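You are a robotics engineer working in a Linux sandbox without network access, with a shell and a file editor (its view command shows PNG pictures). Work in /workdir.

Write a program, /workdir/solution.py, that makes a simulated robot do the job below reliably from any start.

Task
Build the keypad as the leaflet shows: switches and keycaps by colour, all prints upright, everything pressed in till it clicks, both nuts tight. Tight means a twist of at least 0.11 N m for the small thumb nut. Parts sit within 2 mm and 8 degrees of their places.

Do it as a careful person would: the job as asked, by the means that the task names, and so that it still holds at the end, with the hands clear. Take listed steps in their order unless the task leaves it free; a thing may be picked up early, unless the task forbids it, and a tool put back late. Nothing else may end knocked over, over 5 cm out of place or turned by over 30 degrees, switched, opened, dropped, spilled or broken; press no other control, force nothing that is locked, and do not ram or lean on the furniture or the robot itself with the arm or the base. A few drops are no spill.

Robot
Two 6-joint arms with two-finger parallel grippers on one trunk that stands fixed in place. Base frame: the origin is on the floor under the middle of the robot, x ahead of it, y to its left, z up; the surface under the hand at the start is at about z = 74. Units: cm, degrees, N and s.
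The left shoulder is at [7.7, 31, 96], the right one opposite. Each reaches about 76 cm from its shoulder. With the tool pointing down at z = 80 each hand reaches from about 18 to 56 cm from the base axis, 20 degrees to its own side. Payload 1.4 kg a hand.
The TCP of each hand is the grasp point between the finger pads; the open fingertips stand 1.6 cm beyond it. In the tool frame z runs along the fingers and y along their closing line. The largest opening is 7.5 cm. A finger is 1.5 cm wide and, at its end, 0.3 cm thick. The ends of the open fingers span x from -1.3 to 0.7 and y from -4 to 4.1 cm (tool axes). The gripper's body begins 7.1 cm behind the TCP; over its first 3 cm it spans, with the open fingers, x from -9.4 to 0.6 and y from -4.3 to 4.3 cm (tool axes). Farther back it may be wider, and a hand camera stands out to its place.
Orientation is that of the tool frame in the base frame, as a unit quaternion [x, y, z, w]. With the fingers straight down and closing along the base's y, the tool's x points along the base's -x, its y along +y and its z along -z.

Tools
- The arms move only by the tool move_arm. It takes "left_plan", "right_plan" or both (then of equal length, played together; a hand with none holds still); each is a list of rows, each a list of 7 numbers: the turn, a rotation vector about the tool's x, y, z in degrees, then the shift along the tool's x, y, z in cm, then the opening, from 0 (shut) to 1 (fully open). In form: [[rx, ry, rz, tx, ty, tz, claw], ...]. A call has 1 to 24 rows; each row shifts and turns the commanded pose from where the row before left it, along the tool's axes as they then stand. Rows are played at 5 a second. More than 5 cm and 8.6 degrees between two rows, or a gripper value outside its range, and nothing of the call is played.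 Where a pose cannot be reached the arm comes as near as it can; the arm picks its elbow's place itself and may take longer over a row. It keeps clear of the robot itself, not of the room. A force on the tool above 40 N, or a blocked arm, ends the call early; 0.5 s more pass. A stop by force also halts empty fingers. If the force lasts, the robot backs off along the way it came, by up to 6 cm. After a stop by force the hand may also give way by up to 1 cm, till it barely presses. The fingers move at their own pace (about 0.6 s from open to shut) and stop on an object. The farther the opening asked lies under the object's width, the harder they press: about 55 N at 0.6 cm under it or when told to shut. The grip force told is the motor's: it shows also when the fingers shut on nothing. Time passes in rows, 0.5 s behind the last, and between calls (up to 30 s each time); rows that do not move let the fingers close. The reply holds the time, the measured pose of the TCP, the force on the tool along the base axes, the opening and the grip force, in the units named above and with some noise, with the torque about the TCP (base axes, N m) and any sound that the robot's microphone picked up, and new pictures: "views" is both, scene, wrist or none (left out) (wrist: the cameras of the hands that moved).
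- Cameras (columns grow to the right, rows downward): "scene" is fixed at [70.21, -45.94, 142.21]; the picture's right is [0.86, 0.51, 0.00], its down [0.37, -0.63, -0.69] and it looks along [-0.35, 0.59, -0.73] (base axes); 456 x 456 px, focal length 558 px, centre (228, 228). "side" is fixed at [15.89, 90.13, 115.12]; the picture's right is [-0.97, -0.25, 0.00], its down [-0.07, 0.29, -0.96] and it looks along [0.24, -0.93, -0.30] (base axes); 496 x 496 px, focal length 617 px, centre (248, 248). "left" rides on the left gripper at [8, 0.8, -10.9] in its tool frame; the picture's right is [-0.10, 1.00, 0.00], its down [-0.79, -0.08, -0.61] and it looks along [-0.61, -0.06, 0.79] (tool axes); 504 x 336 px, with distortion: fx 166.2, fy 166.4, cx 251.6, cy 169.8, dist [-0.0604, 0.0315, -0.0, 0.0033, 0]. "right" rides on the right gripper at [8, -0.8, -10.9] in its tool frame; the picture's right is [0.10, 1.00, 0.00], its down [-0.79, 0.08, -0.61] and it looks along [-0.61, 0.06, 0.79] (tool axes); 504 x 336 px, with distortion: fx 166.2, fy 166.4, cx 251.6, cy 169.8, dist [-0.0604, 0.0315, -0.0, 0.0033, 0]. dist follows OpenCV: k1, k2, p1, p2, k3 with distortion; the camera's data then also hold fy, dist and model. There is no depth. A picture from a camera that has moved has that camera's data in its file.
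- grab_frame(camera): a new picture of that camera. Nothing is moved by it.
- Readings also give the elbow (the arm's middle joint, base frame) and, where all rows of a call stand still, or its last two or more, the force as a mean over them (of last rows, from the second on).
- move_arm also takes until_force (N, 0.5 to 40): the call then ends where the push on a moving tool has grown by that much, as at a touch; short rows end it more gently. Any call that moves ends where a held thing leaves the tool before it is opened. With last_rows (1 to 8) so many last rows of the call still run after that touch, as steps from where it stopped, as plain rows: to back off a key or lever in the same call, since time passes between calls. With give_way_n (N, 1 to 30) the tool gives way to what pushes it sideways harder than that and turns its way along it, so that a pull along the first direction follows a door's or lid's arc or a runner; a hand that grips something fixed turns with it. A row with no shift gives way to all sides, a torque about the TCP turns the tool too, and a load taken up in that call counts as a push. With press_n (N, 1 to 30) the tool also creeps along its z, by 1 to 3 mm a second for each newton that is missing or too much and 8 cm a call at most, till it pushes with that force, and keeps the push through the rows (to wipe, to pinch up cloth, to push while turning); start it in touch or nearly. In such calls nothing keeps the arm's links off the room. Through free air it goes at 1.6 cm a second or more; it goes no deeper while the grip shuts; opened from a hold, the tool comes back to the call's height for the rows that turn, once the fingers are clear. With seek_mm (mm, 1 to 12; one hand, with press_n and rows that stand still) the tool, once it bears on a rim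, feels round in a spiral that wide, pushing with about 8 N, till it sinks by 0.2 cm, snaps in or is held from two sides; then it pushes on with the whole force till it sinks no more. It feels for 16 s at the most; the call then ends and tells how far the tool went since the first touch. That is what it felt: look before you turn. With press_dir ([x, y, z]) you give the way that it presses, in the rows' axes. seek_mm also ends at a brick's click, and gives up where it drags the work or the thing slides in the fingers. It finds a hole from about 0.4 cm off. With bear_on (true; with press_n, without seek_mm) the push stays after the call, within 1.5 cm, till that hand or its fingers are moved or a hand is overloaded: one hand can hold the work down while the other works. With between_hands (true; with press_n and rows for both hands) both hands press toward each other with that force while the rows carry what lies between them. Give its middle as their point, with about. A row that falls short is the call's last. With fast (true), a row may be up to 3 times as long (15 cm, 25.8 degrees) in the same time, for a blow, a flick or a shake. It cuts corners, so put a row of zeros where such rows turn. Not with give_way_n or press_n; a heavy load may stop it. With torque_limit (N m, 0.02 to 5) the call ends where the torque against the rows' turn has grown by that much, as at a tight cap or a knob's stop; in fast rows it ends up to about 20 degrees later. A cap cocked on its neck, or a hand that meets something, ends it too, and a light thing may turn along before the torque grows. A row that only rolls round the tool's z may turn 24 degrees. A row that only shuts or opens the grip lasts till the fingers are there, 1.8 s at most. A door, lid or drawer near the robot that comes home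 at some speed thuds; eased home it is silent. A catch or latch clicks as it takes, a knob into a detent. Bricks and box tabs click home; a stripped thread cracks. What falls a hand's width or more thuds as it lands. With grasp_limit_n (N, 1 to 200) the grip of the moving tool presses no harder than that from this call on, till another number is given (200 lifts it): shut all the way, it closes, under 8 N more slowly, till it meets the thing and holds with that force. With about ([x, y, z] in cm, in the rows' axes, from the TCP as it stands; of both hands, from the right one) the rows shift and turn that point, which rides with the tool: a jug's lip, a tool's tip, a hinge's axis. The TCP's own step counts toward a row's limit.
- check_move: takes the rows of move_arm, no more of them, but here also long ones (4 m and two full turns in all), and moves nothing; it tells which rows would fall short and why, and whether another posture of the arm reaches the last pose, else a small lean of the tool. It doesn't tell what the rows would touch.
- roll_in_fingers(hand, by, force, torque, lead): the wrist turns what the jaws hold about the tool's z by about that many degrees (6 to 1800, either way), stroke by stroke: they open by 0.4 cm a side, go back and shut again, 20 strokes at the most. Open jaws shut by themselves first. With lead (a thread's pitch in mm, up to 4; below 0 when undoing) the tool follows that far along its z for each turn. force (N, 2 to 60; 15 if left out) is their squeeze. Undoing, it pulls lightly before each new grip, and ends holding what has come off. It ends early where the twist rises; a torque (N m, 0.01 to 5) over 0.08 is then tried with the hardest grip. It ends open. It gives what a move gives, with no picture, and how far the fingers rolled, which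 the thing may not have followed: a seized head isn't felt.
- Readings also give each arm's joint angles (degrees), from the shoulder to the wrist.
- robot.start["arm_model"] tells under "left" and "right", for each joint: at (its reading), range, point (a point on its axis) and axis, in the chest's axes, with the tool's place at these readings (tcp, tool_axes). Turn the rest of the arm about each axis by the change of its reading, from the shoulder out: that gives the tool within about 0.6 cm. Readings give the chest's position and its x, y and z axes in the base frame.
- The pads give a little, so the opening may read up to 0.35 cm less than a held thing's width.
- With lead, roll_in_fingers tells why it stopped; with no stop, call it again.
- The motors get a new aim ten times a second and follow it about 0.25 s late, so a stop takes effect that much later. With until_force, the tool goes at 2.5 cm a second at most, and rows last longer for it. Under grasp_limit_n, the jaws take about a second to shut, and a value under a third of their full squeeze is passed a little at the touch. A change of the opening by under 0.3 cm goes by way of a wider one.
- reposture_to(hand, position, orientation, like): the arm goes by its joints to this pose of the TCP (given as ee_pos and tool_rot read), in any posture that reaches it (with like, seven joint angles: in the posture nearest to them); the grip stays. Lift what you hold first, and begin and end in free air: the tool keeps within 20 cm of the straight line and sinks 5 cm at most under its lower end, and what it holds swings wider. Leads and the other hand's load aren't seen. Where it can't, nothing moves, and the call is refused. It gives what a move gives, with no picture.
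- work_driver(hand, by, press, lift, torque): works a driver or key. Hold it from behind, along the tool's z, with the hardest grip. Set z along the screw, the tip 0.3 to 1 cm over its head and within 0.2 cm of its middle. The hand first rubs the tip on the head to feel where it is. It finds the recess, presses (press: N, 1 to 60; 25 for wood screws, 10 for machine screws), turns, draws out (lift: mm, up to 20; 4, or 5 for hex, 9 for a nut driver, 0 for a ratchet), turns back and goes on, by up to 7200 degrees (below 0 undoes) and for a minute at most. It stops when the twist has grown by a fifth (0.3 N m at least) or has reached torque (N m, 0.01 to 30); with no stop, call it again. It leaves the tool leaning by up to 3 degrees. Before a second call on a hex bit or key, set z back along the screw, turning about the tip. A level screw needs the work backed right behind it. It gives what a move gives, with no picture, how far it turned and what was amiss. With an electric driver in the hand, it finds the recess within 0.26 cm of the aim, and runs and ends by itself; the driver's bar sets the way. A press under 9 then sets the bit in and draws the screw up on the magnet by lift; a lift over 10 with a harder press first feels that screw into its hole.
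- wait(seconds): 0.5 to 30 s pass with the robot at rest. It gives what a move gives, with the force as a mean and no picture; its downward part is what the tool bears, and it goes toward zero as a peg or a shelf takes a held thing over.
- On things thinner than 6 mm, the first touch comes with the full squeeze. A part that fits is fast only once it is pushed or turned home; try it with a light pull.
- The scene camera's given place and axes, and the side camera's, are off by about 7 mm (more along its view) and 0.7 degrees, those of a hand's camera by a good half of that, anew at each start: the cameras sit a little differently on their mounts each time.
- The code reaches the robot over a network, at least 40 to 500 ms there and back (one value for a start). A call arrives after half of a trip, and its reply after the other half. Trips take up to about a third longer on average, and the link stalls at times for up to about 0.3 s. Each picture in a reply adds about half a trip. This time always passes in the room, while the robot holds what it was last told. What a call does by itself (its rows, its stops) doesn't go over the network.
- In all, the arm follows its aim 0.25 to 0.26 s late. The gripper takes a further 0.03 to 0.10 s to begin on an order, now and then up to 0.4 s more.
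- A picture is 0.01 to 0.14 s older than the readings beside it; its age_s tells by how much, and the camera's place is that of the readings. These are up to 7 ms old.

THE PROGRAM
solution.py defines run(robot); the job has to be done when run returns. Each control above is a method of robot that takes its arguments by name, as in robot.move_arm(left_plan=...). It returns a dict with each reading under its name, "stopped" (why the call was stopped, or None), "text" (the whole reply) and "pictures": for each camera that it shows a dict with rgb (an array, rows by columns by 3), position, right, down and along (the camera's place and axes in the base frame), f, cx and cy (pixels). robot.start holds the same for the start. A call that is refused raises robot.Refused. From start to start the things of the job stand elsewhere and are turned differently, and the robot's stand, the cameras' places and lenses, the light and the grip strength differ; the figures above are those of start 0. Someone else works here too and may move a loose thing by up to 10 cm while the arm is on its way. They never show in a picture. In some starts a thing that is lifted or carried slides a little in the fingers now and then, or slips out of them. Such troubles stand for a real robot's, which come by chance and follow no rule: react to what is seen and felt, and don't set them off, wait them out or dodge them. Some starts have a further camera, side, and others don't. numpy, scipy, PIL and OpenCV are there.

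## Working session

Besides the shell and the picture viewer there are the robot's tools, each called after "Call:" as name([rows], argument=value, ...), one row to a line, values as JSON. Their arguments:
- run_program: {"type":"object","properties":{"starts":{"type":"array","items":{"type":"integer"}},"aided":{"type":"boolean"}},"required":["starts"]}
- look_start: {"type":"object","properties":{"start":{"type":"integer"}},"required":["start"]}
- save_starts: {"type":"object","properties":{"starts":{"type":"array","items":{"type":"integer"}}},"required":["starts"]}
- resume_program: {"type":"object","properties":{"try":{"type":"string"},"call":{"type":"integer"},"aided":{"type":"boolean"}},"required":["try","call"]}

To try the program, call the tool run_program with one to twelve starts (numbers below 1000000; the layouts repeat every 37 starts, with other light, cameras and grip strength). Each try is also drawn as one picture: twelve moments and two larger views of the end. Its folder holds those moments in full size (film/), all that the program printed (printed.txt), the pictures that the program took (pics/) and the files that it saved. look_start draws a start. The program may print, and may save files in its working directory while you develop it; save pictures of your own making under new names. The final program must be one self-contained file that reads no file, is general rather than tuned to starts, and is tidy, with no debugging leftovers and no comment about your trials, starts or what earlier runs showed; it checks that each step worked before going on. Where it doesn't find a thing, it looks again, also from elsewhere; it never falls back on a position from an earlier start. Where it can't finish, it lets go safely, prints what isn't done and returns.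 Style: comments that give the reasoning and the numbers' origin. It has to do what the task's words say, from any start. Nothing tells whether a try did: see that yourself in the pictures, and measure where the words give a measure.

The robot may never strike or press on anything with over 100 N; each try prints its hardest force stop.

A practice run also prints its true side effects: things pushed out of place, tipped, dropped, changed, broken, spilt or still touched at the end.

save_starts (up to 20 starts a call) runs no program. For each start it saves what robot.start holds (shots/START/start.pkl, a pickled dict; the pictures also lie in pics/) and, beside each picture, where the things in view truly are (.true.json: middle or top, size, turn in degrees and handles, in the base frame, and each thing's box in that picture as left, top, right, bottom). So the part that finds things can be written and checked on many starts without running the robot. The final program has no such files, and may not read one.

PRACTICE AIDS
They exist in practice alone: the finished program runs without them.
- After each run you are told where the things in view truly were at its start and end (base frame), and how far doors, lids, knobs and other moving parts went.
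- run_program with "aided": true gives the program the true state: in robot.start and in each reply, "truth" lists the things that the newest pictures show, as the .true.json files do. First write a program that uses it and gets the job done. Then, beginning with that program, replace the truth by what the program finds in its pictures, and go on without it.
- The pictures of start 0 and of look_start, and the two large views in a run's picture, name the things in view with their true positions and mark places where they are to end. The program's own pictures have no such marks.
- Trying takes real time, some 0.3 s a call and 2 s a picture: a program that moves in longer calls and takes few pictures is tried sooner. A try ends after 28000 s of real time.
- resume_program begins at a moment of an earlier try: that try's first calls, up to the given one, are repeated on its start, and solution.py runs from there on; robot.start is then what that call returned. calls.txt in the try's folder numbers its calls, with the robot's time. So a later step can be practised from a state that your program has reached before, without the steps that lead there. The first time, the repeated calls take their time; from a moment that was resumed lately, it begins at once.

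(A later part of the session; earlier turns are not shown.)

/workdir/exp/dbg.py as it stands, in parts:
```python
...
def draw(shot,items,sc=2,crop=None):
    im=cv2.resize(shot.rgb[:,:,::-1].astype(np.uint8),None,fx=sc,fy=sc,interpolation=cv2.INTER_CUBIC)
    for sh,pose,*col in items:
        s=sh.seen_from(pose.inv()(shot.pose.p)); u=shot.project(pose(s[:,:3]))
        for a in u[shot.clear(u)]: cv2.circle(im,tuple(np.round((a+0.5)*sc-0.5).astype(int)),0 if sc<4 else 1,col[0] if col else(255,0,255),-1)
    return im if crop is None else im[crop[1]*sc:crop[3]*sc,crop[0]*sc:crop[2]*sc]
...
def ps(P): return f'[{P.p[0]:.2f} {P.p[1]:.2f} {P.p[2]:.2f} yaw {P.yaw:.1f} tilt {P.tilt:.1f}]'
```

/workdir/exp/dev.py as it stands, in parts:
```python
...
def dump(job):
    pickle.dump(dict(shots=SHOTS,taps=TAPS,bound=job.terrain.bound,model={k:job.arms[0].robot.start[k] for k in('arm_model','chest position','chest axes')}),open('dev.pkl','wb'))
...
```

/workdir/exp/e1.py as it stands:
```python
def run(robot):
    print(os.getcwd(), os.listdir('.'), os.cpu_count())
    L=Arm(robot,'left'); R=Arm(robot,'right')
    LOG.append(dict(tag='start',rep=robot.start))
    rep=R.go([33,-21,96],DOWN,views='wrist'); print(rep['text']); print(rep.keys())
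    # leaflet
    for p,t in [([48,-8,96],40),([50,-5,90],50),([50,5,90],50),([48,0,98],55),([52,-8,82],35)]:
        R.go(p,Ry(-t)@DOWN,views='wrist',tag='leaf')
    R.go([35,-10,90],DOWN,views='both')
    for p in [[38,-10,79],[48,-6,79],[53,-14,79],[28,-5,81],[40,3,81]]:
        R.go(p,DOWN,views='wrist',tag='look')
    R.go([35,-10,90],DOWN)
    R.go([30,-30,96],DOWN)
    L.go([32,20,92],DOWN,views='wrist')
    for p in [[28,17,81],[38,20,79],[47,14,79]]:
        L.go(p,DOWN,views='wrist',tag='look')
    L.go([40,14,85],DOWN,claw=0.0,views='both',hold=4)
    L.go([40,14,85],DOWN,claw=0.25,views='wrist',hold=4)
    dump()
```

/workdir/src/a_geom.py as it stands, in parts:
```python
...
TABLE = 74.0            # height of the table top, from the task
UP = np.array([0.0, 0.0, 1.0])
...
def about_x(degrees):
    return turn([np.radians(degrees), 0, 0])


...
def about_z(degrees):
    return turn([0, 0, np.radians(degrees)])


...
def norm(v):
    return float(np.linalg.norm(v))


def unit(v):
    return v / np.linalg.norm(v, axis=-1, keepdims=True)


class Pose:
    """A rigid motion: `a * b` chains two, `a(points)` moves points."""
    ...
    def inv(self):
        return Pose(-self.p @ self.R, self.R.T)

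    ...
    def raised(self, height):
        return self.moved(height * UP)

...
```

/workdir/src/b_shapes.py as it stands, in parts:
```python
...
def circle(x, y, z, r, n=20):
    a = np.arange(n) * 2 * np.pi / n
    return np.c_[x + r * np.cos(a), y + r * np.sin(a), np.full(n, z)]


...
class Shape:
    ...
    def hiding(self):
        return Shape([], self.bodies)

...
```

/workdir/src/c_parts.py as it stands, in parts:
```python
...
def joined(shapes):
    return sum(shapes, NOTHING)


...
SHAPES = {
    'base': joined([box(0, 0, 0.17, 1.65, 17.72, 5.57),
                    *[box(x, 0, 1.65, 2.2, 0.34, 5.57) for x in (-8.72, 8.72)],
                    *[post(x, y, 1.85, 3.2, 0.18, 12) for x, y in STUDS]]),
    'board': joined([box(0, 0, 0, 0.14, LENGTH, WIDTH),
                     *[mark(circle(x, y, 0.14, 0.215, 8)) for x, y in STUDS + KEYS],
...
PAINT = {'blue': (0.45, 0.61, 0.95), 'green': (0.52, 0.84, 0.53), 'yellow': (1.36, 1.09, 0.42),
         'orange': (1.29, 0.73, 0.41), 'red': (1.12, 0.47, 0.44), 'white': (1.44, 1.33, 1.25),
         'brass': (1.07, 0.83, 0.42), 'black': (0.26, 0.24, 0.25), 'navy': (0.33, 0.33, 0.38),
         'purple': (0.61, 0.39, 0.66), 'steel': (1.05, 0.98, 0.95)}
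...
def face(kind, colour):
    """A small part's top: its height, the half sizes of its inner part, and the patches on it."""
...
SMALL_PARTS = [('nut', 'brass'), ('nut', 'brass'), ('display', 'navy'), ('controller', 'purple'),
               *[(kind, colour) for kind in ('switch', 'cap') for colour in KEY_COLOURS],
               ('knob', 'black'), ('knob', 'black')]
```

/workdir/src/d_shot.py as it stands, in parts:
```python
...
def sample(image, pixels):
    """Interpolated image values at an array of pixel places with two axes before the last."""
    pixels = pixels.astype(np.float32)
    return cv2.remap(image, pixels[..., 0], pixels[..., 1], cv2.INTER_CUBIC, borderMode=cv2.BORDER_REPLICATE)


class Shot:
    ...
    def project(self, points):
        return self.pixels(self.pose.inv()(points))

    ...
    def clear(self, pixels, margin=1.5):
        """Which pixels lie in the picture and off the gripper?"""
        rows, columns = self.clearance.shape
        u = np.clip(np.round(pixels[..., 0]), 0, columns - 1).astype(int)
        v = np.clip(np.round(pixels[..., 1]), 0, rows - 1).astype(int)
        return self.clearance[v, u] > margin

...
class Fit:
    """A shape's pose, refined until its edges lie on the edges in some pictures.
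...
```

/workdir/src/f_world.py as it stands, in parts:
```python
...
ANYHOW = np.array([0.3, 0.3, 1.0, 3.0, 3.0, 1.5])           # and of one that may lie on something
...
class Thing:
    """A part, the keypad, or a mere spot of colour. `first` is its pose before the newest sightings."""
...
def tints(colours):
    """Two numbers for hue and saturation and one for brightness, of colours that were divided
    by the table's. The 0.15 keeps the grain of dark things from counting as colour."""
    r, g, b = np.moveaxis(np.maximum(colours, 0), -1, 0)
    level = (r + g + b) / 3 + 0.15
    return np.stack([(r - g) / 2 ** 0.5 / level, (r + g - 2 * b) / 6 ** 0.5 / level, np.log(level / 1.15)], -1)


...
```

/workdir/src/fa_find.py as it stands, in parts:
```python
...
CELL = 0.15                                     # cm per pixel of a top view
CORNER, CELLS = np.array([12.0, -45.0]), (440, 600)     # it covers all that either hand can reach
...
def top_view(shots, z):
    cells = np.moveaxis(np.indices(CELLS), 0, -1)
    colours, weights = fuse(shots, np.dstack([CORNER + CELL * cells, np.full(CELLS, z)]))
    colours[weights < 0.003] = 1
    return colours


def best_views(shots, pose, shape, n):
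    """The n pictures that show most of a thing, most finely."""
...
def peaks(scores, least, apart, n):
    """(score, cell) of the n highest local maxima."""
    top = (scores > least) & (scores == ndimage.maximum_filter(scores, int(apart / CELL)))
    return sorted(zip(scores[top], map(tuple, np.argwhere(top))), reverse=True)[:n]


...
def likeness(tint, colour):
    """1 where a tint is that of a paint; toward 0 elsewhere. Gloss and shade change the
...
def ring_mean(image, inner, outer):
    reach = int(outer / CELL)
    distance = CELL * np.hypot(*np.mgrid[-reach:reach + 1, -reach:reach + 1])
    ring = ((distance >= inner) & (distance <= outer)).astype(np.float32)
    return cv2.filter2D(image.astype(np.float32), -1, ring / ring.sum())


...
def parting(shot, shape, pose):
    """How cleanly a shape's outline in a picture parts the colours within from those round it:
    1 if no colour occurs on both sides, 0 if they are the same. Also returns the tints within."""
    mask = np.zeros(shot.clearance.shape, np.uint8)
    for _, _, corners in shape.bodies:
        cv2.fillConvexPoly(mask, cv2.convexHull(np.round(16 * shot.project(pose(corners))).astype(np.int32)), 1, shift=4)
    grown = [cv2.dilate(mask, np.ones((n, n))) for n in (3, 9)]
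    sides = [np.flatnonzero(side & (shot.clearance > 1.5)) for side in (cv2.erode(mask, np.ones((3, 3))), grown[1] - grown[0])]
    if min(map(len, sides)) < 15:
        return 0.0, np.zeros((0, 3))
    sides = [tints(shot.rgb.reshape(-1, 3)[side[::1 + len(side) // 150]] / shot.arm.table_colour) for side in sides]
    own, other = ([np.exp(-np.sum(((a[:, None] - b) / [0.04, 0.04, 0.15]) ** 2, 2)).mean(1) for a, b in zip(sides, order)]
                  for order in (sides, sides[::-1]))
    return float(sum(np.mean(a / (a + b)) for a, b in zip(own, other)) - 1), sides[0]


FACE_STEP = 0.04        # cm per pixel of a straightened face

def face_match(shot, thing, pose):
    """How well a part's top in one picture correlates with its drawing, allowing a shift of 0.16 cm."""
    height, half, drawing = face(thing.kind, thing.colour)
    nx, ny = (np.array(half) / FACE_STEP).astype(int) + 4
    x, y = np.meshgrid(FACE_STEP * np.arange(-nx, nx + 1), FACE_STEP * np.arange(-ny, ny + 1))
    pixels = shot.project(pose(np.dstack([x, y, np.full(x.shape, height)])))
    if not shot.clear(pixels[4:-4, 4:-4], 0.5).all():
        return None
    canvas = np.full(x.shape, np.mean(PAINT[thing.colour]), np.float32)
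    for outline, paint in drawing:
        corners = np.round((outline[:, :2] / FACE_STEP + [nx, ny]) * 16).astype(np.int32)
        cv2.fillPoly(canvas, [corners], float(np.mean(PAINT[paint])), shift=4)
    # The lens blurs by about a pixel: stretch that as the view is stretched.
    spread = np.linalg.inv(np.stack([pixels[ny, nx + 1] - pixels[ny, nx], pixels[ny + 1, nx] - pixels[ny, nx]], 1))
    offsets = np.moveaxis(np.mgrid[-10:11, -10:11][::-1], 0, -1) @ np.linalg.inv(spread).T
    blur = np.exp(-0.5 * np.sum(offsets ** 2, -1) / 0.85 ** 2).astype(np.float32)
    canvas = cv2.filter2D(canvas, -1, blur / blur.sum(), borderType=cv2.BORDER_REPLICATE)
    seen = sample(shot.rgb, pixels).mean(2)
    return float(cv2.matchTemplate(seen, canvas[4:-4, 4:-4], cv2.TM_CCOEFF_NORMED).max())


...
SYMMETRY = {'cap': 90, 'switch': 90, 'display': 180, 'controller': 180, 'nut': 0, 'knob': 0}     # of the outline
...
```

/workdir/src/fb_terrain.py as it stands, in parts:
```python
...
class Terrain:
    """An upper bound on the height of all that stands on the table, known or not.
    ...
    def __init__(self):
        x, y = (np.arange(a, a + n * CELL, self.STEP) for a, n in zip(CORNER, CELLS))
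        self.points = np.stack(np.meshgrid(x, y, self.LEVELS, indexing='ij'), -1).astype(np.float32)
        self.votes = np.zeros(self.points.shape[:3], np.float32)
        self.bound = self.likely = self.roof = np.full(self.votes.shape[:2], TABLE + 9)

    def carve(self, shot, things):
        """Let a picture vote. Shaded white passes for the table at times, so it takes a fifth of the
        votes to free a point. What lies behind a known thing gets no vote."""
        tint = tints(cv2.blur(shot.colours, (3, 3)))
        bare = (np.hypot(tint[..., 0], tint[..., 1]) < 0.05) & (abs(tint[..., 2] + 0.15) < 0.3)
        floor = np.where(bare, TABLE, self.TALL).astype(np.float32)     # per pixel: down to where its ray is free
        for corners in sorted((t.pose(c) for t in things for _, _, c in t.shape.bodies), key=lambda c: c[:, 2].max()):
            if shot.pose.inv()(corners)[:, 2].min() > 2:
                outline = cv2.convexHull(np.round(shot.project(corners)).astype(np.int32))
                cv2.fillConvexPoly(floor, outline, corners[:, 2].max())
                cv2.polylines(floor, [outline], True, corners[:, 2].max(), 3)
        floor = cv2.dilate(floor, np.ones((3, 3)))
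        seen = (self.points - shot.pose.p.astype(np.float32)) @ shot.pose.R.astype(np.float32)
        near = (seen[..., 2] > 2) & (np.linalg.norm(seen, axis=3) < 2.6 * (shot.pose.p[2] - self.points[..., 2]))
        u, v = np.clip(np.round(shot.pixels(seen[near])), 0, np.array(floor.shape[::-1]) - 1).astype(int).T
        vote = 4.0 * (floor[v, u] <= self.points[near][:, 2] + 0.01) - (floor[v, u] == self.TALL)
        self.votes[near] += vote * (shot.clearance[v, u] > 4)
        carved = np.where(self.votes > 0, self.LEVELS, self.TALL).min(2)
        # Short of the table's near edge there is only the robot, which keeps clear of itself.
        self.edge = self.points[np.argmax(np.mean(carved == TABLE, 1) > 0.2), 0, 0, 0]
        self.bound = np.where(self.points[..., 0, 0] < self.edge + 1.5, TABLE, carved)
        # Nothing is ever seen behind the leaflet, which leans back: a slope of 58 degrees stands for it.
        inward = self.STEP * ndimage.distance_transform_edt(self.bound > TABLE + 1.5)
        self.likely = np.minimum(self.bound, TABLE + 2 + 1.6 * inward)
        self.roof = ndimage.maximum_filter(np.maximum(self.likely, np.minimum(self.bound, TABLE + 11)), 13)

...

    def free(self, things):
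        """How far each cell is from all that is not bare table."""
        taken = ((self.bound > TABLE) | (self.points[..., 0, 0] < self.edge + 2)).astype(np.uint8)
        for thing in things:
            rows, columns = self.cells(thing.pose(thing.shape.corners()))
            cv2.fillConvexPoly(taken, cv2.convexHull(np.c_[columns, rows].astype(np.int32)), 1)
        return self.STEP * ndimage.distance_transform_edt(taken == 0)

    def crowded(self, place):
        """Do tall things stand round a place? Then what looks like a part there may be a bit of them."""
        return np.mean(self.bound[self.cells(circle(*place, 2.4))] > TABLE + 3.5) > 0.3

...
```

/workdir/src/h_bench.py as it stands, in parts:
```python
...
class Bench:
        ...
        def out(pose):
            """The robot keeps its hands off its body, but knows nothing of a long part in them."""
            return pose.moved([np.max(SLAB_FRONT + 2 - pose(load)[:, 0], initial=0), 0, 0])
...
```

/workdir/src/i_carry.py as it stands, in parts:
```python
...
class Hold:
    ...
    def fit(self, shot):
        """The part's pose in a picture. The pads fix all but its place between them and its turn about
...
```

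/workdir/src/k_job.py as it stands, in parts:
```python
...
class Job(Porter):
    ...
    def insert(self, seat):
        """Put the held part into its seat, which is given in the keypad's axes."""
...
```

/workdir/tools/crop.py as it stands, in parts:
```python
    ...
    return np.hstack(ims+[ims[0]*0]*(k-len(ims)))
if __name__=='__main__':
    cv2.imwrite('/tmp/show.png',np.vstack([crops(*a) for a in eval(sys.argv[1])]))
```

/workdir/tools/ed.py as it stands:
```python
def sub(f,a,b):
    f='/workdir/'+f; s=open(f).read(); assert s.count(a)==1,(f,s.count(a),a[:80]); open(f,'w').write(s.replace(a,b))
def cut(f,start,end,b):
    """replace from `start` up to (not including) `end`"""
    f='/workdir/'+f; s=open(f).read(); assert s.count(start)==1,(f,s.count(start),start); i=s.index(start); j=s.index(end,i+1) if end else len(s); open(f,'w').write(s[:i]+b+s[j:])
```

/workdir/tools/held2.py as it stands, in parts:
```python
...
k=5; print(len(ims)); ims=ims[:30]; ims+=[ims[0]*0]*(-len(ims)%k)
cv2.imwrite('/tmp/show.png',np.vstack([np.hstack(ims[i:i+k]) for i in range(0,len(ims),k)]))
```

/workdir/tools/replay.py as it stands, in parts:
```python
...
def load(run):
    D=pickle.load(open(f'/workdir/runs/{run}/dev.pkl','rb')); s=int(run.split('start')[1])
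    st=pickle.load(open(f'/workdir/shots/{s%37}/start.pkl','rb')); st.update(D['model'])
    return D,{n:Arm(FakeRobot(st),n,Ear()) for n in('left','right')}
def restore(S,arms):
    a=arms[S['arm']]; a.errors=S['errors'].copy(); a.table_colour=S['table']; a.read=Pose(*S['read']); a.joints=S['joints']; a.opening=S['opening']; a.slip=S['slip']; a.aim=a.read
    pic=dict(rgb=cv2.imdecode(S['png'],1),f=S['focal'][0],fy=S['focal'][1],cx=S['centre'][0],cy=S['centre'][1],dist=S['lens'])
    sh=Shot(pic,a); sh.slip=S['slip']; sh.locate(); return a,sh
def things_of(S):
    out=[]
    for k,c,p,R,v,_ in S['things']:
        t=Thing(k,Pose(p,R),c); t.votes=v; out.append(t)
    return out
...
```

```bash
cd /workdir/tools; python series.py 033 'cap' 4 8 2>&1 | cut -c1-170 | head -70
```

```text
19 white cap left 0 -8 h 2 | R20,-4:-19 2,-6:-6 6,-6:-7 0,-3:-7 -0,1:-8 -1,-5:-2 -1,-0:-6 -4,-2:-4 IN[-18  11  -5] p p*
38 blue cap left 0 24 h 1 | R16,-10:-6 9,-6:-10 5,-3:-9 12,-8:-11 3,-1:-10 5,-2:-13 2,-2:-12 2,-2:-12 X
39 blue cap right 180 8 h 3 | R6,-22:10 1,-4:-13 6,-5:-10 1,-1:-13 -3,3:-11 -6,6:-12 5,5:-9 -13,-1:-11 IN[-15 -15  -8] p*
39 yellow cap left 0 0 h -5 | R31,-21:5 12,-20:-10 8,-16:-9 2,-11:-13 0,3:-13 5,16:-29 IN[  2  16 -10] p*
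39 red cap left 0 8 h 8 | R32,-21:-14 20,-11:-10 10,-5:-11 8,-3:-11 11,-5:-13 6,-2:-12 9,-4:-13 4,-0:-12 X
39 white cap left 0 16 h -12 | R22,-21:-7 12,-7:-9 11,-4:-10 8,-5:-12 8,-7:-11 10,-8:-11 3,-7:-11 8,-7:-11 X
40 green cap left 0 0 h 9 | R51,-20:11 -2,-17:-8 2,-9:-9 1,-1:-10 9,16:-30 IN[  3  15 -11] p p*
41 green cap right 180 8 h -4 | R10,-2:-3 -0,-4:-7 2,-1:-6 -4,-8:-7 5,2:-10 3,-0:-7 -0,-1:-9 3,4:-8 IN[-12   8 -10] p p*
41 yellow cap left 0 0 h -4 | R19,-16:-10 -0,-3:-13 -1,2:-10 1,-0:-12 7,-9:-12 2,-1:-14 -5,3:-15 0,2:-13 X
41 orange cap right 180 16 h -12 | R33,-38:7 2,-3:-12 2,-1:-13 0,3:-13 -3,-6:-12 1,-8:-11 -2,4:-10 1,16:-11 IN[-13   9 -15] p p*
42 orange cap left 0 8 h 4 | R18,-12:-21 5,-8:-9 4,-6:-11 6,-3:-7 -2,-3:-9 -3,-4:-11 -2,3:-9 1,1:-11 X
42 red cap left 0 8 h 5 | R28,-20:-11 10,-2:-7 7,-4:-9 -0,2:-9 1,0:-8 4,-2:-6 2,-3:-6 5,-7:-11 X
43 green cap right 180 8 h 2 | R4,3:-9 -2,2:-9 8,0:-10 1,0:-7 -2,-5:-10 -0,2:-10 -2,-0:-10 3,3:-9 IN[-20 -12  -8] p*
43 yellow cap right 180 8 h 10 | R27,7:6 11,2:-7 2,-1:-8 5,1:-9 -1,-2:-10 -2,-1:-10 5,4:-9 2,3:-10 X
43 yellow cap right 180 8 h 8 | R20,-14:8 -1,1:-10 -8,-0:-10 11,-14:-10 -4,-10:-10 8,-7:-12 10,10:-7 -2,3:-9 IN[-38  -8 -12] p*
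43 white cap right 180 8 h 2 | R32,-33:-1 -2,6:-13 5,-2:-11 10,3:-12 -0,14:-8 9,-1:-14 3,9:-15 -1,-3:-11 IN[-23 -12 -10] p p*
48 green cap right 180 16 h -19 | R35,-24:16 1,-13:-6 -6,2:-9 -8,16:-7 -15,5:-8 -8,7:-11 17,-4:-9 5,-19:-7 X
48 green cap right 180 16 h -10 | R21,-27:12 -3,-14:-13 -1,-13:-11 -2,-9:-13 -24,18:-32 IN[-21  20 -13] p*
48 yellow cap left 0 0 h 0 | R16,-21:-15 30,-4:11 2,-2:-8 3,6:-6 -1,-4:-9 -2,-3:-8 1,-1:-8 -5,0:-9 IN[ 1 22 -6] p p*
48 orange cap right 180 8 h -29 | R38,-1:17 -1,-1:-8 -3,2:-8 4,-11:-11 10,5:-7 -18,12:-8 -21,-8:-26 IN[-21  -8  -7] p*
48 red cap right 180 16 h -3 | R39,-26:18 -16,-4:-11 -16,-1:-12 -4,-1:-11 1,-7:-8 7,-15:-10 9,-6:-12 1,-1:-13 X
48 red cap right 180 8 h 3 | R38,-26:-1 -7,1:-9 -6,1:-9 2,-9:-12 1,-2:-10 -2,4:-8 -11,6:-7 9,13:-9 IN[-26   1 -19] p*
48 white cap left 0 -8 h -3 | R24,-18:-30 R13,1:-33 6,6:-13 5,5:-12 4,7:-13 2,0:-10 2,-1:-10 4,-0:-11 IN[14 -6 -4]
49 green cap right 180 8 h -8 | R18,-36:26 -3,-16:-3 -4,-13:-3 1,-16:-1 6,-1:-4 13,8:-8 6,7:-6 -10,4:-4 IN[-13   3  -9] p*
49 yellow cap right 180 8 h -0 | R25,-34:17 4,-15:-6 4,-10:-5 5,-9:-4 -0,-11:-4 -10,-4:-5 2,5:-3 5,5:-5 IN[-16  16  -7] p*
49 orange cap right 180 8 h 3 | R25,-38:11 16,-14:-9 23,-10:-7 11,-10:-9 16,3:-6 9,3:-9 1,0:-8 -2,-1:-9 IN[-17   9  -5] p*
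49 red cap right 180 8 h -3 | R36,-24:8 -3,-22:-11 -4,-16:-12 -8,-11:-10 -9,-1:-12 12,0:-10 -1,5:-11 1,-2:-12 IN[-13   3 -13] p*
50 blue cap right 180 24 h 12 | R13,-26:40 -14,-11:4 -14,-6:5 -6,1:7 -9,2:5 -11,10:1 -2,10:4 -1,5:5 X
50 yellow cap left 0 0 h 16 | R27,-17:-17 4,-7:-12 8,-7:-12 4,-6:-13 3,0:-13 2,1:-12 0,-1:-12 -1,1:-11 IN[11 -7 -9] p p*
57 blue cap right 180 0 h -3 | R17,-10:-6 17,-7:-10 14,-8:-9 12,-10:-9 13,-6:-8 14,-2:-10 17,-0:-9 5,-13:-5 IN[ 13 -13  -6] p p*
57 orange cap right 180 8 h -1 | R10,-1:3 -4,-8:-13 -6,-9:-13 1,-4:-12 -3,-3:-12 4,3:-11 2,1:-10 -1,1:-11 IN[-10   3 -11] p*
```

```bash
cd /workdir; diff -rq src old/src_033; ls -la /tmp/e1.py; grep -n "def fit" src/i_carry.py; cat tools/lib.py | head -20
```

```text
Files src/fa_find.py and old/src_033/fa_find.py differ
-rw-r--r-- 1 agent agent 2349 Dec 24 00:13 /tmp/e1.py
20:    def fit(self, shot):
import glob,pickle,sys,json,time,os
sys.path.insert(0,'/workdir/tools')
from mont import mont
for f in sorted(glob.glob('/workdir/src/*.py')): exec(compile(open(f).read(),f,'exec'))
np.set_printoptions(precision=2, suppress=True, linewidth=170)
exec(open('/workdir/exp/dbg.py').read())
class FakeRobot:
    def __init__(s,start): s.start=start
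```

```bash
cd /workdir; python /tmp/e1.py; cat > src/fab_stray.py <<'EOF'


# ---------------------------------------------------------------- finding a part that has fallen

def cast(shape, eye, rays):
    """Where rays from the eye first meet a shape: the distance, the body's number and the face's normal."""
    depth, body, normal = np.full(len(rays), 99.0), np.full(len(rays), -1), np.zeros(rays.shape)
    for k, (normals, offsets, _) in enumerate(shape.bodies):
        pace = rays @ normals.T
        at = (offsets - normals @ eye) / np.where(abs(pace) < 1e-9, 1e-9, pace)
        enter = np.where(pace < 0, at, 0)
        hit = enter.max(1) < np.minimum(np.where(pace > 0, at, 99).min(1), depth)
        depth[hit], body[hit], normal[hit] = enter[hit].max(1), k, normals[enter[hit].argmax(1)]
    return depth, body, normal


class Cutout:
    """The bit of a picture round a place, explained as a sum of layers that have one colour each:
    the table, the known things' bodies, and perhaps the faces and the print of a part."""

    # Two differences of colours, and the brightness, which counts less as shadows change it.
    CHANNELS = np.array([[0.7, -0.7, 0], [0.4, 0.4, -0.8], [0.12, 0.12, 0.12]]).T

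    def __init__(self, shot, middle, radius, known):
        half = int(shot.focal[0] * radius / norm(middle - shot.pose.p)) + 2
        pixels = np.round(shot.project(middle)) + np.moveaxis(np.mgrid[-half:half + 1, -half:half + 1], 0, -1)
        self.clear, self.eye, self.rays = shot.clear(pixels), shot.pose.p, shot.rays(pixels)
        self.colours = sample(shot.colours, pixels)[self.clear] @ self.CHANNELS
        self.depth, body, _ = cast(known, self.eye, self.rays)
        self.layers = body[:, None] == np.unique(body)
        self.without = self.misfit(self.layers)

    def misfit(self, layers):
        layers = ndimage.gaussian_filter(layers.reshape(*self.clear.shape, -1).astype(float), (0.8, 0.8, 0))[self.clear]
        return 1e-6 + np.sum((self.colours - layers @ np.linalg.lstsq(layers, self.colours, rcond=1e-3)[0]) ** 2)

    def gain(self, thing, pose):
        """How much of what the known things leave unexplained is explained by a part at a pose (0 to 1)."""
        eye, rays = pose.inv()(self.eye), self.rays @ pose.R
        depth, _, normal = cast(thing.shape, eye, rays)
        seen, points = depth < self.depth, eye + rays * depth[:, None]
        cells = np.clip(np.round(points[:, :2] / FACE_STEP), -50, 50).astype(int) + 50
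        printed = (normal[:, 2] > 0.99) * (drawn_face(thing, 50, 50)[cells[:, 1], cells[:, 0]] - np.mean(PAINT[thing.colour]))
        own = np.c_[seen, normal, printed] * seen[:, None]
        return 1 - self.misfit(np.c_[self.layers * ~seen[:, None], own]) / self.without


def fit_stray(shots, thing, foot, known):
    """(score, pose) of a part that lies on some side or other, with its lowest point about at `foot`."""
    views, corners = best_views(shots, Pose(foot), thing.shape, 3), thing.shape.corners()
    cutouts = [Cutout(shot, foot + 0.7 * UP, 0.9 + corners[:, 0].max(), known) for shot in views]
    found = []
    for tilt, yaw in product((0, 45, 90, 135, 180), range(0, 360, 30)):
        if tilt % 180 or yaw < (SYMMETRY[thing.kind] or 1):
            R = about_z(yaw) @ about_x(tilt)
            low, high = (corners @ R.T).min(0), (corners @ R.T).max(0)
            guess = Pose(foot - [*(low + high)[:2] / 2, low[2]], R)
            pose = Fit(views, thing.shape, guess, [0.12, 0.12, 0.2, 0.4, 0.4, 0.1 if foot[2] < TABLE + 1 else 0.4], 6).pose
            found.append((np.mean([cutout.gain(thing, pose) for cutout in cutouts] or [0]), pose))
    return max(found, key=lambda f: f[0])


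def find_stray(shots, thing, things, terrain):
    """(score, pose) of what looks most like a part that lies anyhow on the table, the plate or the keys."""
    known, best = joined(t.shape.hiding().at(t.pose) for t in things), (0.0, None)
    for z in TABLE + np.array([0.8, 3.0, 4.2]):
        own = likeness(tints(top_view(shots, z)), thing.colour)
        for _, cell in peaks(ring_mean(own, 0, 0.7) - ring_mean(own, 1.5, 2.1), 0.12, 2.0, 8):
            above = np.r_[CORNER + CELL * np.array(cell), TABLE + 10]
            foot = above - min(10, cast(known, above, -UP[None])[0][0]) * UP
            if 0.2 < z - foot[2] < 1.4 and not terrain.clutter[terrain.cells(foot)]:
                best = max(best, fit_stray(shots, thing, foot, known), key=lambda f: f[0])
    return best
EOF
cat > /tmp/e2.py <<'EOF'
import sys; sys.path.insert(0,'/workdir/tools')
from ed import *
F='src/fa_find.py'
sub(F,"""    1 if no colour occurs on both sides, 0 if they are the same. Also returns the tints within.\"\"\"""","""    1 if no colour occurs on both sides, 0 if they are the same.\"\"\"""")
sub(F,"return 0.0, np.zeros((0, 3))","return 0.0")
sub(F,"for a, b in zip(own, other)) - 1), sides[0]","for a, b in zip(own, other)) - 1)")
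sub(F,'''def face_match(shot, thing, pose):''','''def drawn_face(thing, nx, ny):
    """The brightness of a part's top, as a picture that reaches so many pixels from its middle."""
    canvas = np.full((2 * ny + 1, 2 * nx + 1), np.mean(PAINT[thing.colour]), np.float32)
    for outline, paint in face(thing.kind, thing.colour)[2]:
        corners = np.round((outline[:, :2] / FACE_STEP + [nx, ny]) * 16).astype(np.int32)
        cv2.fillPoly(canvas, [corners], float(np.mean(PAINT[paint])), shift=4)
    return canvas


def face_match(shot, thing, pose):''')
sub(F,"height, half, drawing = face(thing.kind, thing.colour)","height, half, _ = face(thing.kind, thing.colour)")
cut(F,"    canvas = np.full(x.shape, np.mean(PAINT[thing.colour]), np.float32)","    # The lens blurs","")
sub(F,"canvas = cv2.filter2D(canvas, -1,","canvas = cv2.filter2D(drawn_face(thing, nx, ny), -1,")
F='src/fb_terrain.py'
cut(F,"    def free(self, things):","    def crowded",'''    def under(self, things):
        """Which cells lie under these things?"""
        covered = np.zeros(self.bound.shape, np.uint8)
        for thing in things:
            rows, columns = self.cells(thing.pose(thing.shape.corners()))
            cv2.fillConvexPoly(covered, cv2.convexHull(np.c_[columns, rows].astype(np.int32)), 1)
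        return covered > 0

    def free(self, things):
        """How far each cell is from all that is not bare table."""
        taken = (self.bound > TABLE) | (self.points[..., 0, 0] < self.edge + 2) | self.under(things)
        return self.STEP * ndimage.distance_transform_edt(~taken)

    def note_clutter(self, things):
        """Mark what stands on the table besides the job's things, lest it be taken for a fallen part later."""
        self.clutter = (self.bound > TABLE + 0.7) & ~ndimage.binary_dilation(self.under(things), iterations=4)

''')
sub(F,"""np.full(self.votes.shape[:2], TABLE + 9)
""","""np.full(self.votes.shape[:2], TABLE + 9)
        self.edge, self.clutter = CORNER[0], np.zeros(self.bound.shape, bool)
""")
EOF
python /tmp/e2.py; cat > tools/stray.py <<'EOF'
"""stray.py '[(run,kind,colour,[n,..]),..]' : find_stray on recorded pictures"""
from replay import *
def pad_of(S,T):
    pad=[t for t in T if t.kind=='base'][0]
    for k,c,p,R in S['placed']:
        P=Pose(p,R); pad.shape=pad.shape+SHAPES[k].hiding().at(P.raised(-0.5) if k=='nut' else P)
def terrain_of(D,arms):
    te=Terrain(); T=things_of(D['shots'][13])
    for S in D['shots'][:14]: te.carve(restore(S,arms)[1],T)
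    te.note_clutter(T); return te
def one(D,arms,te,kind,colour,ns,tag):
    SS=[S for S in D['shots'] if S['n'] in ns]; shots=[restore(S,arms)[1] for S in SS]
    T=things_of(SS[-1]); pad_of(SS[-1],T); t=Thing(kind,Pose(),colour); t0=time.time()
    sc,P=find_stray(shots,t,T,te); print(tag,kind,colour,ns,round(sc,2),P and ps(P),P and P.R[:,2],round(time.time()-t0,1),'s')
    ims=[]
    for sh in shots[:3] if P else ():
        u,v=np.clip(sh.project(P([[0,0,0.6]]))[0].astype(int),24,[479,311]); crop=(u-24,v-24,u+24,v+24)
        a=np.ascontiguousarray(draw(sh,[],4,crop)); b=np.ascontiguousarray(draw(sh,[(t.shape,P,(0,255,255))],4,crop))
        q=(sh.project(P([[0,0,0.6],[0,0,2.2]]))-crop[:2]+0.5)*4; cv2.line(b,*map(tuple,q.astype(int)),(255,0,255),1)
        cv2.putText(a,f'{tag} {sc:.2f} t{P.tilt:.0f}',(3,14),0,0.5,(0,0,255),1); ims+=[a,b]
    return sc,P,np.hstack(ims+[np.zeros((192,192,3),np.uint8)]*(6-len(ims)))
if __name__=='__main__':
    rows=[]; C={}
    for run,kind,colour,ns in eval(sys.argv[1]):
        if run not in C: D,arms=load(run); C[run]=D,arms,terrain_of(D,arms)
        rows.append(one(*C[run],kind,colour,ns,run[9:])[2])
    cv2.imwrite('/tmp/show.png',np.vstack(rows))
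EOF
cd tools; python - <<'EOF'
from replay import *
for run,P,n0 in(('033_start49',(54.5,10.3,74.7),764),('033_start49',(37.2,-5.9,77),288),('033_start50',None,1110),('033_start42',(43.3,-29.3,74.5),1100)):
    D,arms=load(run); out=[]
    for S in D['shots']:
        if S['n']>=n0:
            a,sh=restore(S,arms); Q=np.array(P) if P else [t for t in things_of(S) if t.kind=='base'][0].pose([0.95,-1.5,4])
            if sh.clear(sh.project(Q),10) and norm(sh.pose.p-Q)<30: out.append((S['n'],round(norm(sh.pose.p-Q))))
    print(run,out[:22])
EOF
```

```text
033_start49 [(764, 23), (774, 30), (807, 22), (810, 26), (813, 29), (816, 23), (819, 21), (825, 25), (878, 23), (887, 29), (893, 21), (896, 24), (899, 26), (955, 29), (962, 28), (976, 25), (995, 28), (1014, 25), (1028, 24), (1030, 30), (1054, 29), (1123, 16)]
033_start49 [(288, 16), (303, 16), (318, 23), (321, 23), (332, 23), (340, 23), (343, 23), (354, 23), (371, 28), (385, 22), (396, 23), (407, 28), (421, 22), (438, 27), (452, 22), (458, 22), (469, 28), (483, 22), (489, 22), (500, 28), (517, 21), (523, 22)]
033_start50 [(1117, 17), (1129, 17), (1140, 17), (1154, 15), (1168, 16), (1178, 16), (1189, 16), (1203, 18), (1214, 15), (1229, 15), (1251, 19), (1266, 20), (1279, 16), (1296, 15), (1310, 16), (1324, 16), (1335, 15), (1365, 19), (1380, 20), (1394, 16), (1411, 15), (1435, 16)]
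033_start42 [(1191, 29)]
```

```bash
cd /workdir/tools; python stray.py "[('033_start49','switch','blue',[816,819]),('033_start49','switch','blue',[893,807,1123]),('033_start49','nut','brass',[288,303,318]),('033_start49','nut','brass',[340,343]),('033_start50','cap','orange',[1117,1129,1140]),('033_start42','cap','white',[1191])]"
```

```text
49 switch blue [816, 819] 0.91 [54.56 9.80 74.79 yaw 148.7 tilt 99.9] [ 0.52  0.84 -0.17] 0.9 s
49 switch blue [893, 807, 1123] 0.91 [54.53 9.73 74.79 yaw 149.7 tilt 101.6] [ 0.5   0.84 -0.2 ] 1.0 s
49 nut brass [288, 303, 318] 0.52 [36.64 -4.99 77.24 yaw -2.9 tilt 123.8] [ 0.01 -0.83 -0.56] 1.8 s
49 nut brass [340, 343] 0.89 [36.53 -5.43 77.26 yaw 11.6 tilt 94.5] [ 0.2  -0.98 -0.08] 1.2 s
50 cap orange [1117, 1129, 1140] 0.73 [19.79 21.10 75.28 yaw 85.4 tilt 136.1] [ 0.68 -0.13 -0.72] 2.2 s
42 cap white [1191] 0.0 None None 0.2 s
```

View /tmp/show.png

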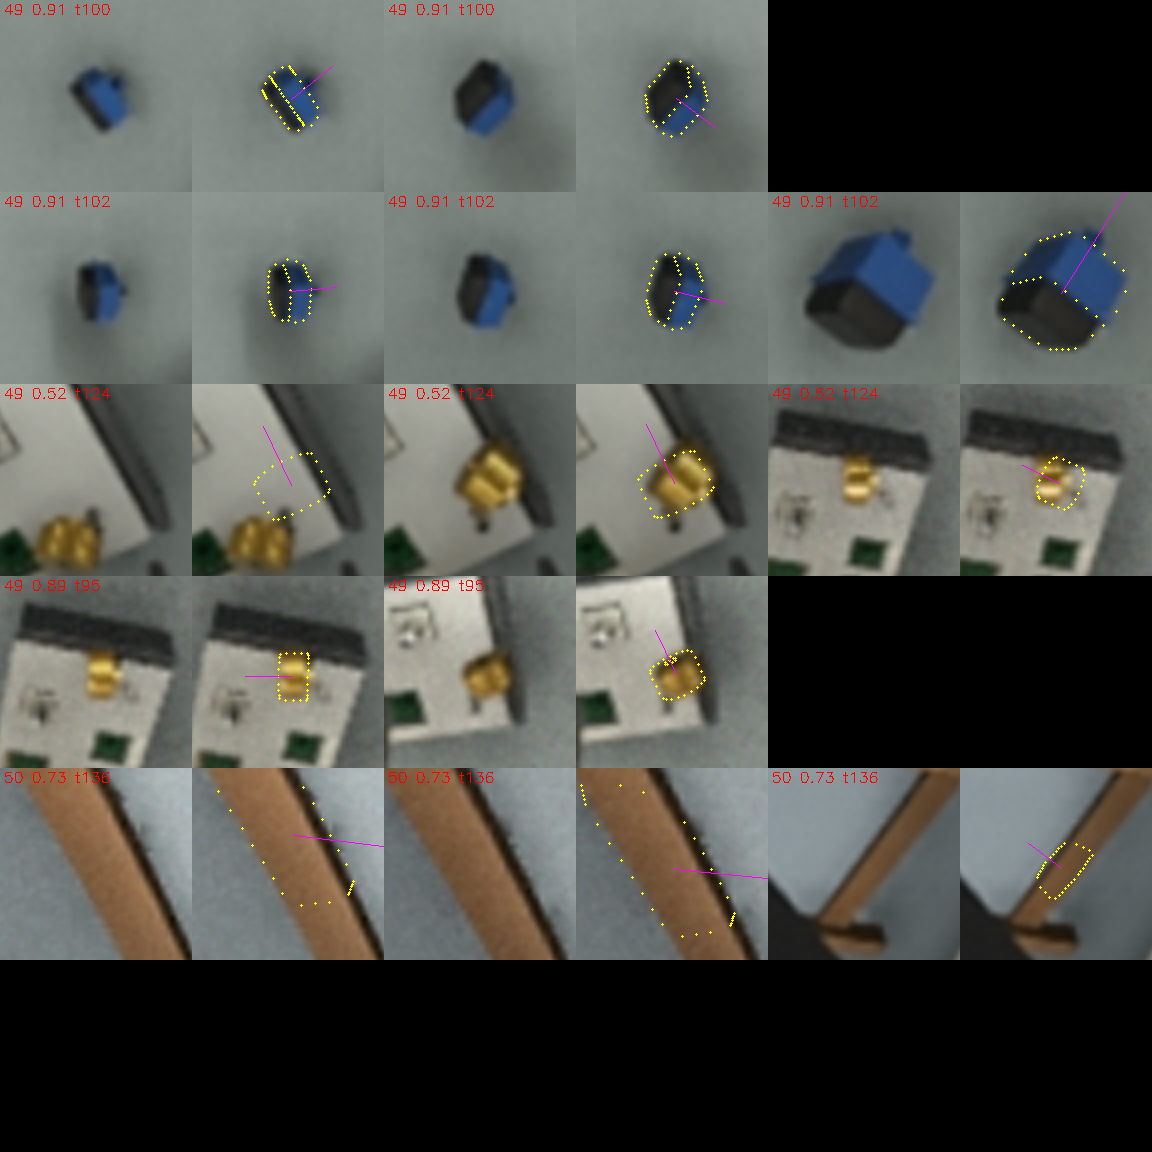

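```bash
cd /workdir; cat > /tmp/e3.py <<'EOF'
import sys; sys.path.insert(0,'/workdir/tools')
from ed import *
F='src/fb_terrain.py'
sub(F,"""self.clutter = (self.bound > TABLE + 0.7) & ~ndimage.binary_dilation(self.under(things), iterations=4)
""","""self.clutter = (self.bound > TABLE + 0.7) | (self.points[..., 0, 0] < self.edge + 2)
        self.clutter &= ~ndimage.binary_dilation(self.under(things), iterations=4)
""")
F='src/fab_stray.py'
sub(F,"depth, _, normal = cast(thing.shape, eye, rays)","depth, body, normal = cast(thing.shape, eye, rays)")
sub(F,"own = np.c_[seen, normal, printed] * seen[:, None]","own = np.c_[body == 0, body > 0, normal, printed] * seen[:, None]")
sub(F,"0.9 + corners[:, 0].max()","1.3 + corners[:, 0].max()")
EOF
python /tmp/e3.py; cd tools; cat > stray2.py <<'EOF'
from stray import *
import random,io,contextlib
half=int(sys.argv[1]); res=[]
for d in sorted(glob.glob('/workdir/runs/033_start*'))[half::2]:
    run=d.split('/')[-1]; D,arms=load(run); te=terrain_of(D,arms); random.seed(1)
    free=[S['n'] for S in D['shots'][14:] if not S['hold']]
    for _ in range(22):
        k=random.randrange(len(free)-1); kind,colour=random.choice(SMALL_PARTS)
        SS=[S for S in D['shots'] if S['n'] in free[k:k+2]]
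        ns=free[k+1:k+2] if len(SS[0]['things'])!=len(SS[1]['things']) or len(SS[0]['placed'])!=len(SS[1]['placed']) else free[k:k+2]
        with contextlib.redirect_stdout(io.StringIO()): sc,P,im=one(D,arms,te,kind,colour,ns,run[9:]+' '+kind)
        res.append((sc,run[9:],kind,colour,ns,P and ps(P),im))
pickle.dump(res,open(f'/tmp/st{half}.pkl','wb'))
EOF
export OMP_NUM_THREADS=1; time (python stray2.py 0 & python stray2.py 1; wait); python - <<'EOF'
import pickle,numpy as np,cv2
R=sorted(pickle.load(open('/tmp/st0.pkl','rb'))+pickle.load(open('/tmp/st1.pkl','rb')),key=lambda r:-r[0])
print(len(R),sum(r[0]>0 for r in R))
for r in R[:24]: print(round(r[0],2),*r[1:6])
cv2.imwrite('/tmp/show.png',np.vstack([np.hstack([R[i+j][6][:,:384] for j in range(3)]) for i in range(0,15,3)]))
EOF
```

```text
264 171
0.95 42 cap orange [791, 841] [38.63 16.79 74.62 yaw -86.2 tilt 57.4]
0.94 38 cap yellow [735, 738] [39.61 -10.24 74.06 yaw 14.9 tilt 2.6]
0.94 41 cap white [735] [28.42 39.27 73.85 yaw 59.5 tilt 19.2]
0.93 43 switch orange [1191, 1195] [30.87 1.92 74.74 yaw -159.0 tilt 99.4]
0.93 50 switch orange [2039, 2050] [25.96 7.23 74.02 yaw -32.3 tilt 3.8]
0.93 50 switch orange [1956, 1967] [25.87 7.23 74.04 yaw -30.9 tilt 3.9]
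0.92 57 switch orange [717, 722] [21.17 -24.12 74.40 yaw 1.9 tilt 88.5]
0.9 49 cap yellow [1568, 1571] [32.59 -12.29 74.61 yaw 160.7 tilt 45.8]
0.89 41 display navy [256] [29.04 -26.86 74.11 yaw 159.1 tilt 3.8]
0.88 38 nut brass [643, 647] [40.07 -9.97 74.34 yaw -89.6 tilt 57.0]
0.88 39 cap yellow [712, 718] [32.60 -5.25 74.00 yaw 95.4 tilt 3.9]
0.88 50 cap orange [1639, 1642] [25.92 7.35 73.99 yaw 62.8 tilt 3.1]
0.86 50 nut brass [1562, 1565] [19.43 14.01 74.80 yaw 167.0 tilt 103.9]
0.85 38 nut brass [634, 637] [33.85 11.39 74.78 yaw -5.5 tilt 85.1]
0.85 42 cap orange [99] [35.77 12.98 74.82 yaw 4.9 tilt 111.2]
0.84 49 cap orange [318, 321] [24.30 12.21 73.96 yaw 52.7 tilt 27.1]
0.83 39 cap red [1163, 1166] [38.49 -32.49 73.97 yaw 79.6 tilt 5.6]
0.83 19 switch orange [1086, 1091] [26.56 -19.16 74.54 yaw 8.2 tilt 50.0]
0.82 50 nut brass [1667, 1670] [18.06 -27.77 73.87 yaw 2.5 tilt 6.1]
0.82 40 nut brass [98] [33.04 -21.03 74.52 yaw -120.0 tilt 35.5]
0.79 48 cap orange [947] [28.17 -10.26 74.72 yaw -179.3 tilt 69.0]
0.78 40 cap orange [94] [21.48 -17.73 74.84 yaw -169.0 tilt 90.6]
0.77 48 knob black [81] [57.36 1.38 74.89 yaw 23.7 tilt 94.5]
0.77 48 knob black [81] [57.36 1.38 74.89 yaw 23.7 tilt 94.5]
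real	1m33.882s
user	2m59.237s
sys	0m3.259s
```

View /tmp/show.png

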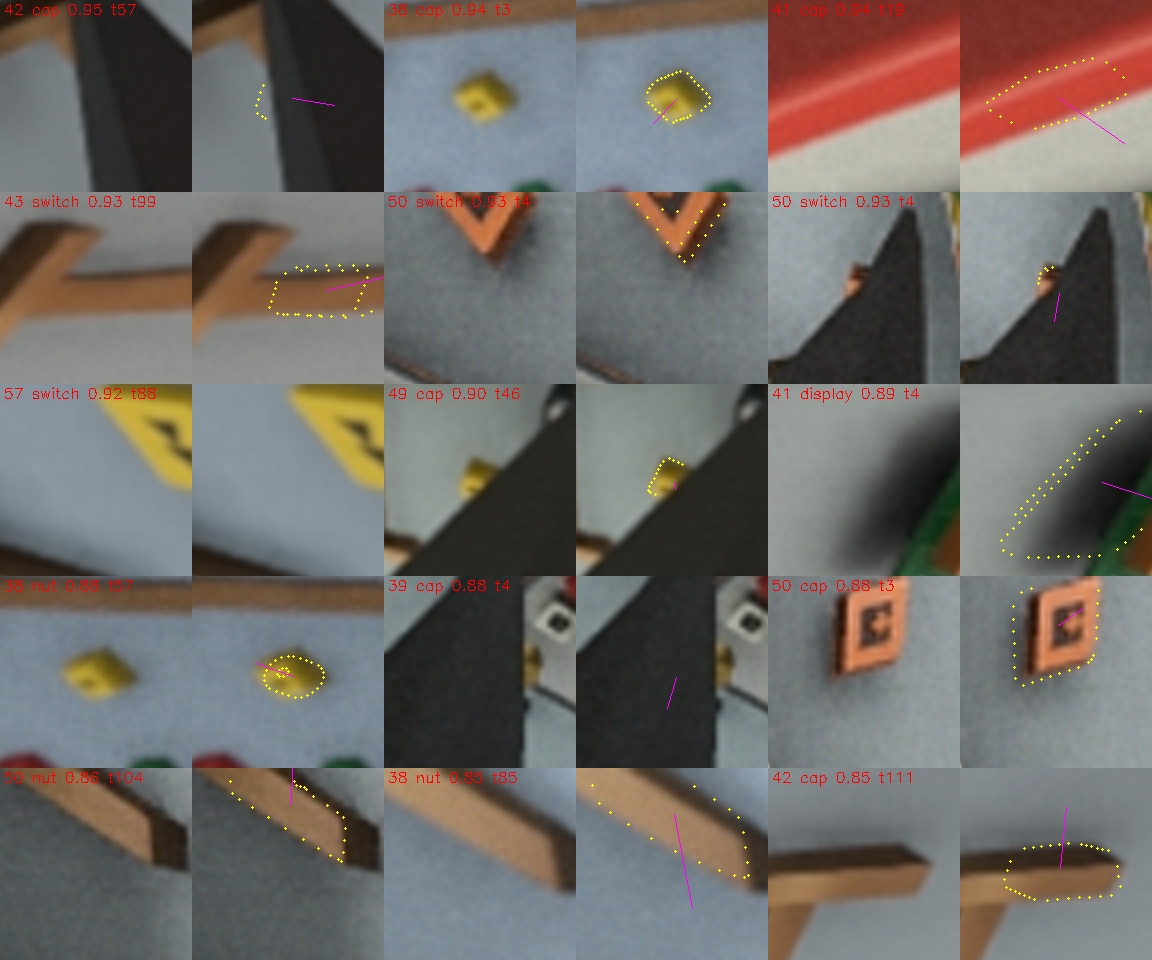

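```bash
cd /workdir; cat > /tmp/e4.py <<'EOF'
import sys; sys.path.insert(0,'/workdir/tools')
from ed import *
F='src/fb_terrain.py'
cut(F,"    def note_clutter(self, things):","    def crowded","")
sub(F,"""        self.edge, self.clutter = CORNER[0], np.zeros(self.bound.shape, bool)
""","""        self.edge = CORNER[0]
        self.vacant = np.zeros(self.bound.shape, bool)      # where nothing foreign stood, at one time at least
""")
sub(F,"""        # Nothing is ever seen behind the leaflet""","""        self.vacant |= (carved == TABLE) | self.under(t for t in things if t.sure and t.spread is not ANYHOW)
        # Nothing is ever seen behind the leaflet""")
F='src/fab_stray.py'
sub(F,"and not terrain.clutter[terrain.cells(foot)]","and terrain.vacant[terrain.cells(circle(*foot, 0.3))].mean() > 0.7")
sub(F,"""            pose = Fit(views, thing.shape, guess, [0.12, 0.12, 0.2, 0.4, 0.4, 0.1 if foot[2] < TABLE + 1 else 0.4], 6).pose
            found.append((np.mean([cutout.gain(thing, pose) for cutout in cutouts] or [0]), pose))
    return max(found, key=lambda f: f[0])
""","""            fit = Fit(views, thing.shape, guess, [0.12, 0.12, 0.2, 0.4, 0.4, 0.1 if foot[2] < TABLE + 1 else 0.4], 6)
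            if fit.in_view > 0.6:
                found.append((np.mean([cutout.gain(thing, fit.pose) for cutout in cutouts]) * fit.share ** 0.5, fit.pose))
    return max(found, key=lambda f: f[0])
""")
sub(F,"    found = []\n","    found = [(0.0, None)]\n")
sub(F,"""    views, corners = best_views(shots, Pose(foot), thing.shape, 3), thing.shape.corners()
""","""    corners = thing.shape.corners()
    steep = [shot for shot in shots if unit(shot.pose.p - foot)[2] > 0.6 and shot.clear(shot.project(foot + 0.7 * UP), 8)]
    views = best_views(steep, Pose(foot), thing.shape, 3)
""")
sub('tools/stray.py',"""    te=Terrain(); T=things_of(D['shots'][13])
    for S in D['shots'][:14]: te.carve(restore(S,arms)[1],T)
    te.note_clutter(T); return te""","""    te=Terrain()
    for S in D['shots'][:14]+D['shots'][14:40:2]:
        T=things_of(S)
        for t in T: t.sure=t.pose.p[0]<60
        te.carve(restore(S,arms)[1],T)
    return te""")
sub('tools/stray2.py',"range(22)","range(18)")
EOF
python /tmp/e4.py; cd tools; export OMP_NUM_THREADS=1; time (python stray2.py 0 & python stray2.py 1; wait); python stray.py "[('033_start49','switch','blue',[816,819]),('033_start49','nut','brass',[340,343]),('033_start50','cap','orange',[1117]),('033_start50','cap','orange',[1129,1140])]"; python - <<'EOF'
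import pickle,numpy as np,cv2
R=sorted(pickle.load(open('/tmp/st0.pkl','rb'))+pickle.load(open('/tmp/st1.pkl','rb')),key=lambda r:-r[0])
print(len(R),sum(r[0]>0 for r in R), np.round([r[0] for r in R[12:60:4]],2))
for r in R[:12]: print(round(r[0],2),*r[1:6])
A=cv2.imread('/tmp/show.png')
cv2.imwrite('/tmp/show.png',np.vstack([A[384:]]+[np.hstack([R[i+j][6][:,:384] for j in range(3)]) for i in range(0,12,3)]))
EOF
```

```text
49 switch blue [816, 819] 0.88 [54.56 9.80 74.79 yaw 148.7 tilt 99.9] [ 0.52  0.84 -0.17] 0.6 s
49 nut brass [340, 343] 0.64 [36.79 -6.52 77.27 yaw -165.8 tilt 85.7] [-0.25  0.97  0.07] 0.7 s
50 cap orange [1117] 0.0 None None 0.2 s
50 cap orange [1129, 1140] 0.0 None None 0.3 s
216 85 [0.55 0.49 0.46 0.42 0.39 0.35 0.34 0.3  0.28 0.24 0.22 0.21]
0.88 50 switch orange [1956, 1967] [25.87 7.24 74.03 yaw 56.8 tilt 3.7]
0.87 50 switch orange [2039, 2050] [25.96 7.23 74.02 yaw -32.3 tilt 3.8]
0.82 50 cap orange [1639, 1642] [25.92 7.35 73.99 yaw 62.8 tilt 3.1]
0.76 39 cap yellow [712, 718] [32.61 -5.27 73.99 yaw 5.9 tilt 2.6]
0.65 49 cap yellow [1568, 1571] [36.56 -6.59 76.05 yaw 83.1 tilt 19.1]
0.65 39 cap white [212] [44.62 -22.06 75.11 yaw 75.7 tilt 135.4]
0.63 49 nut brass [2022, 2026] [36.34 -6.53 77.04 yaw 167.3 tilt 89.7]
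0.61 48 cap yellow [1176] [49.38 -18.99 75.18 yaw 65.7 tilt 130.1]
0.59 49 nut brass [318, 321] [36.52 -6.52 77.40 yaw -167.4 tilt 86.9]
0.57 38 nut brass [745] [46.49 9.38 76.63 yaw -0.6 tilt 1.8]
0.56 43 nut brass [570] [45.59 0.24 76.63 yaw 2.1 tilt 6.8]
0.56 50 switch red [1685, 1688] [20.03 -27.16 75.24 yaw -169.1 tilt 127.2]
real	0m57.118s
user	1m47.995s
sys	0m2.667s
```

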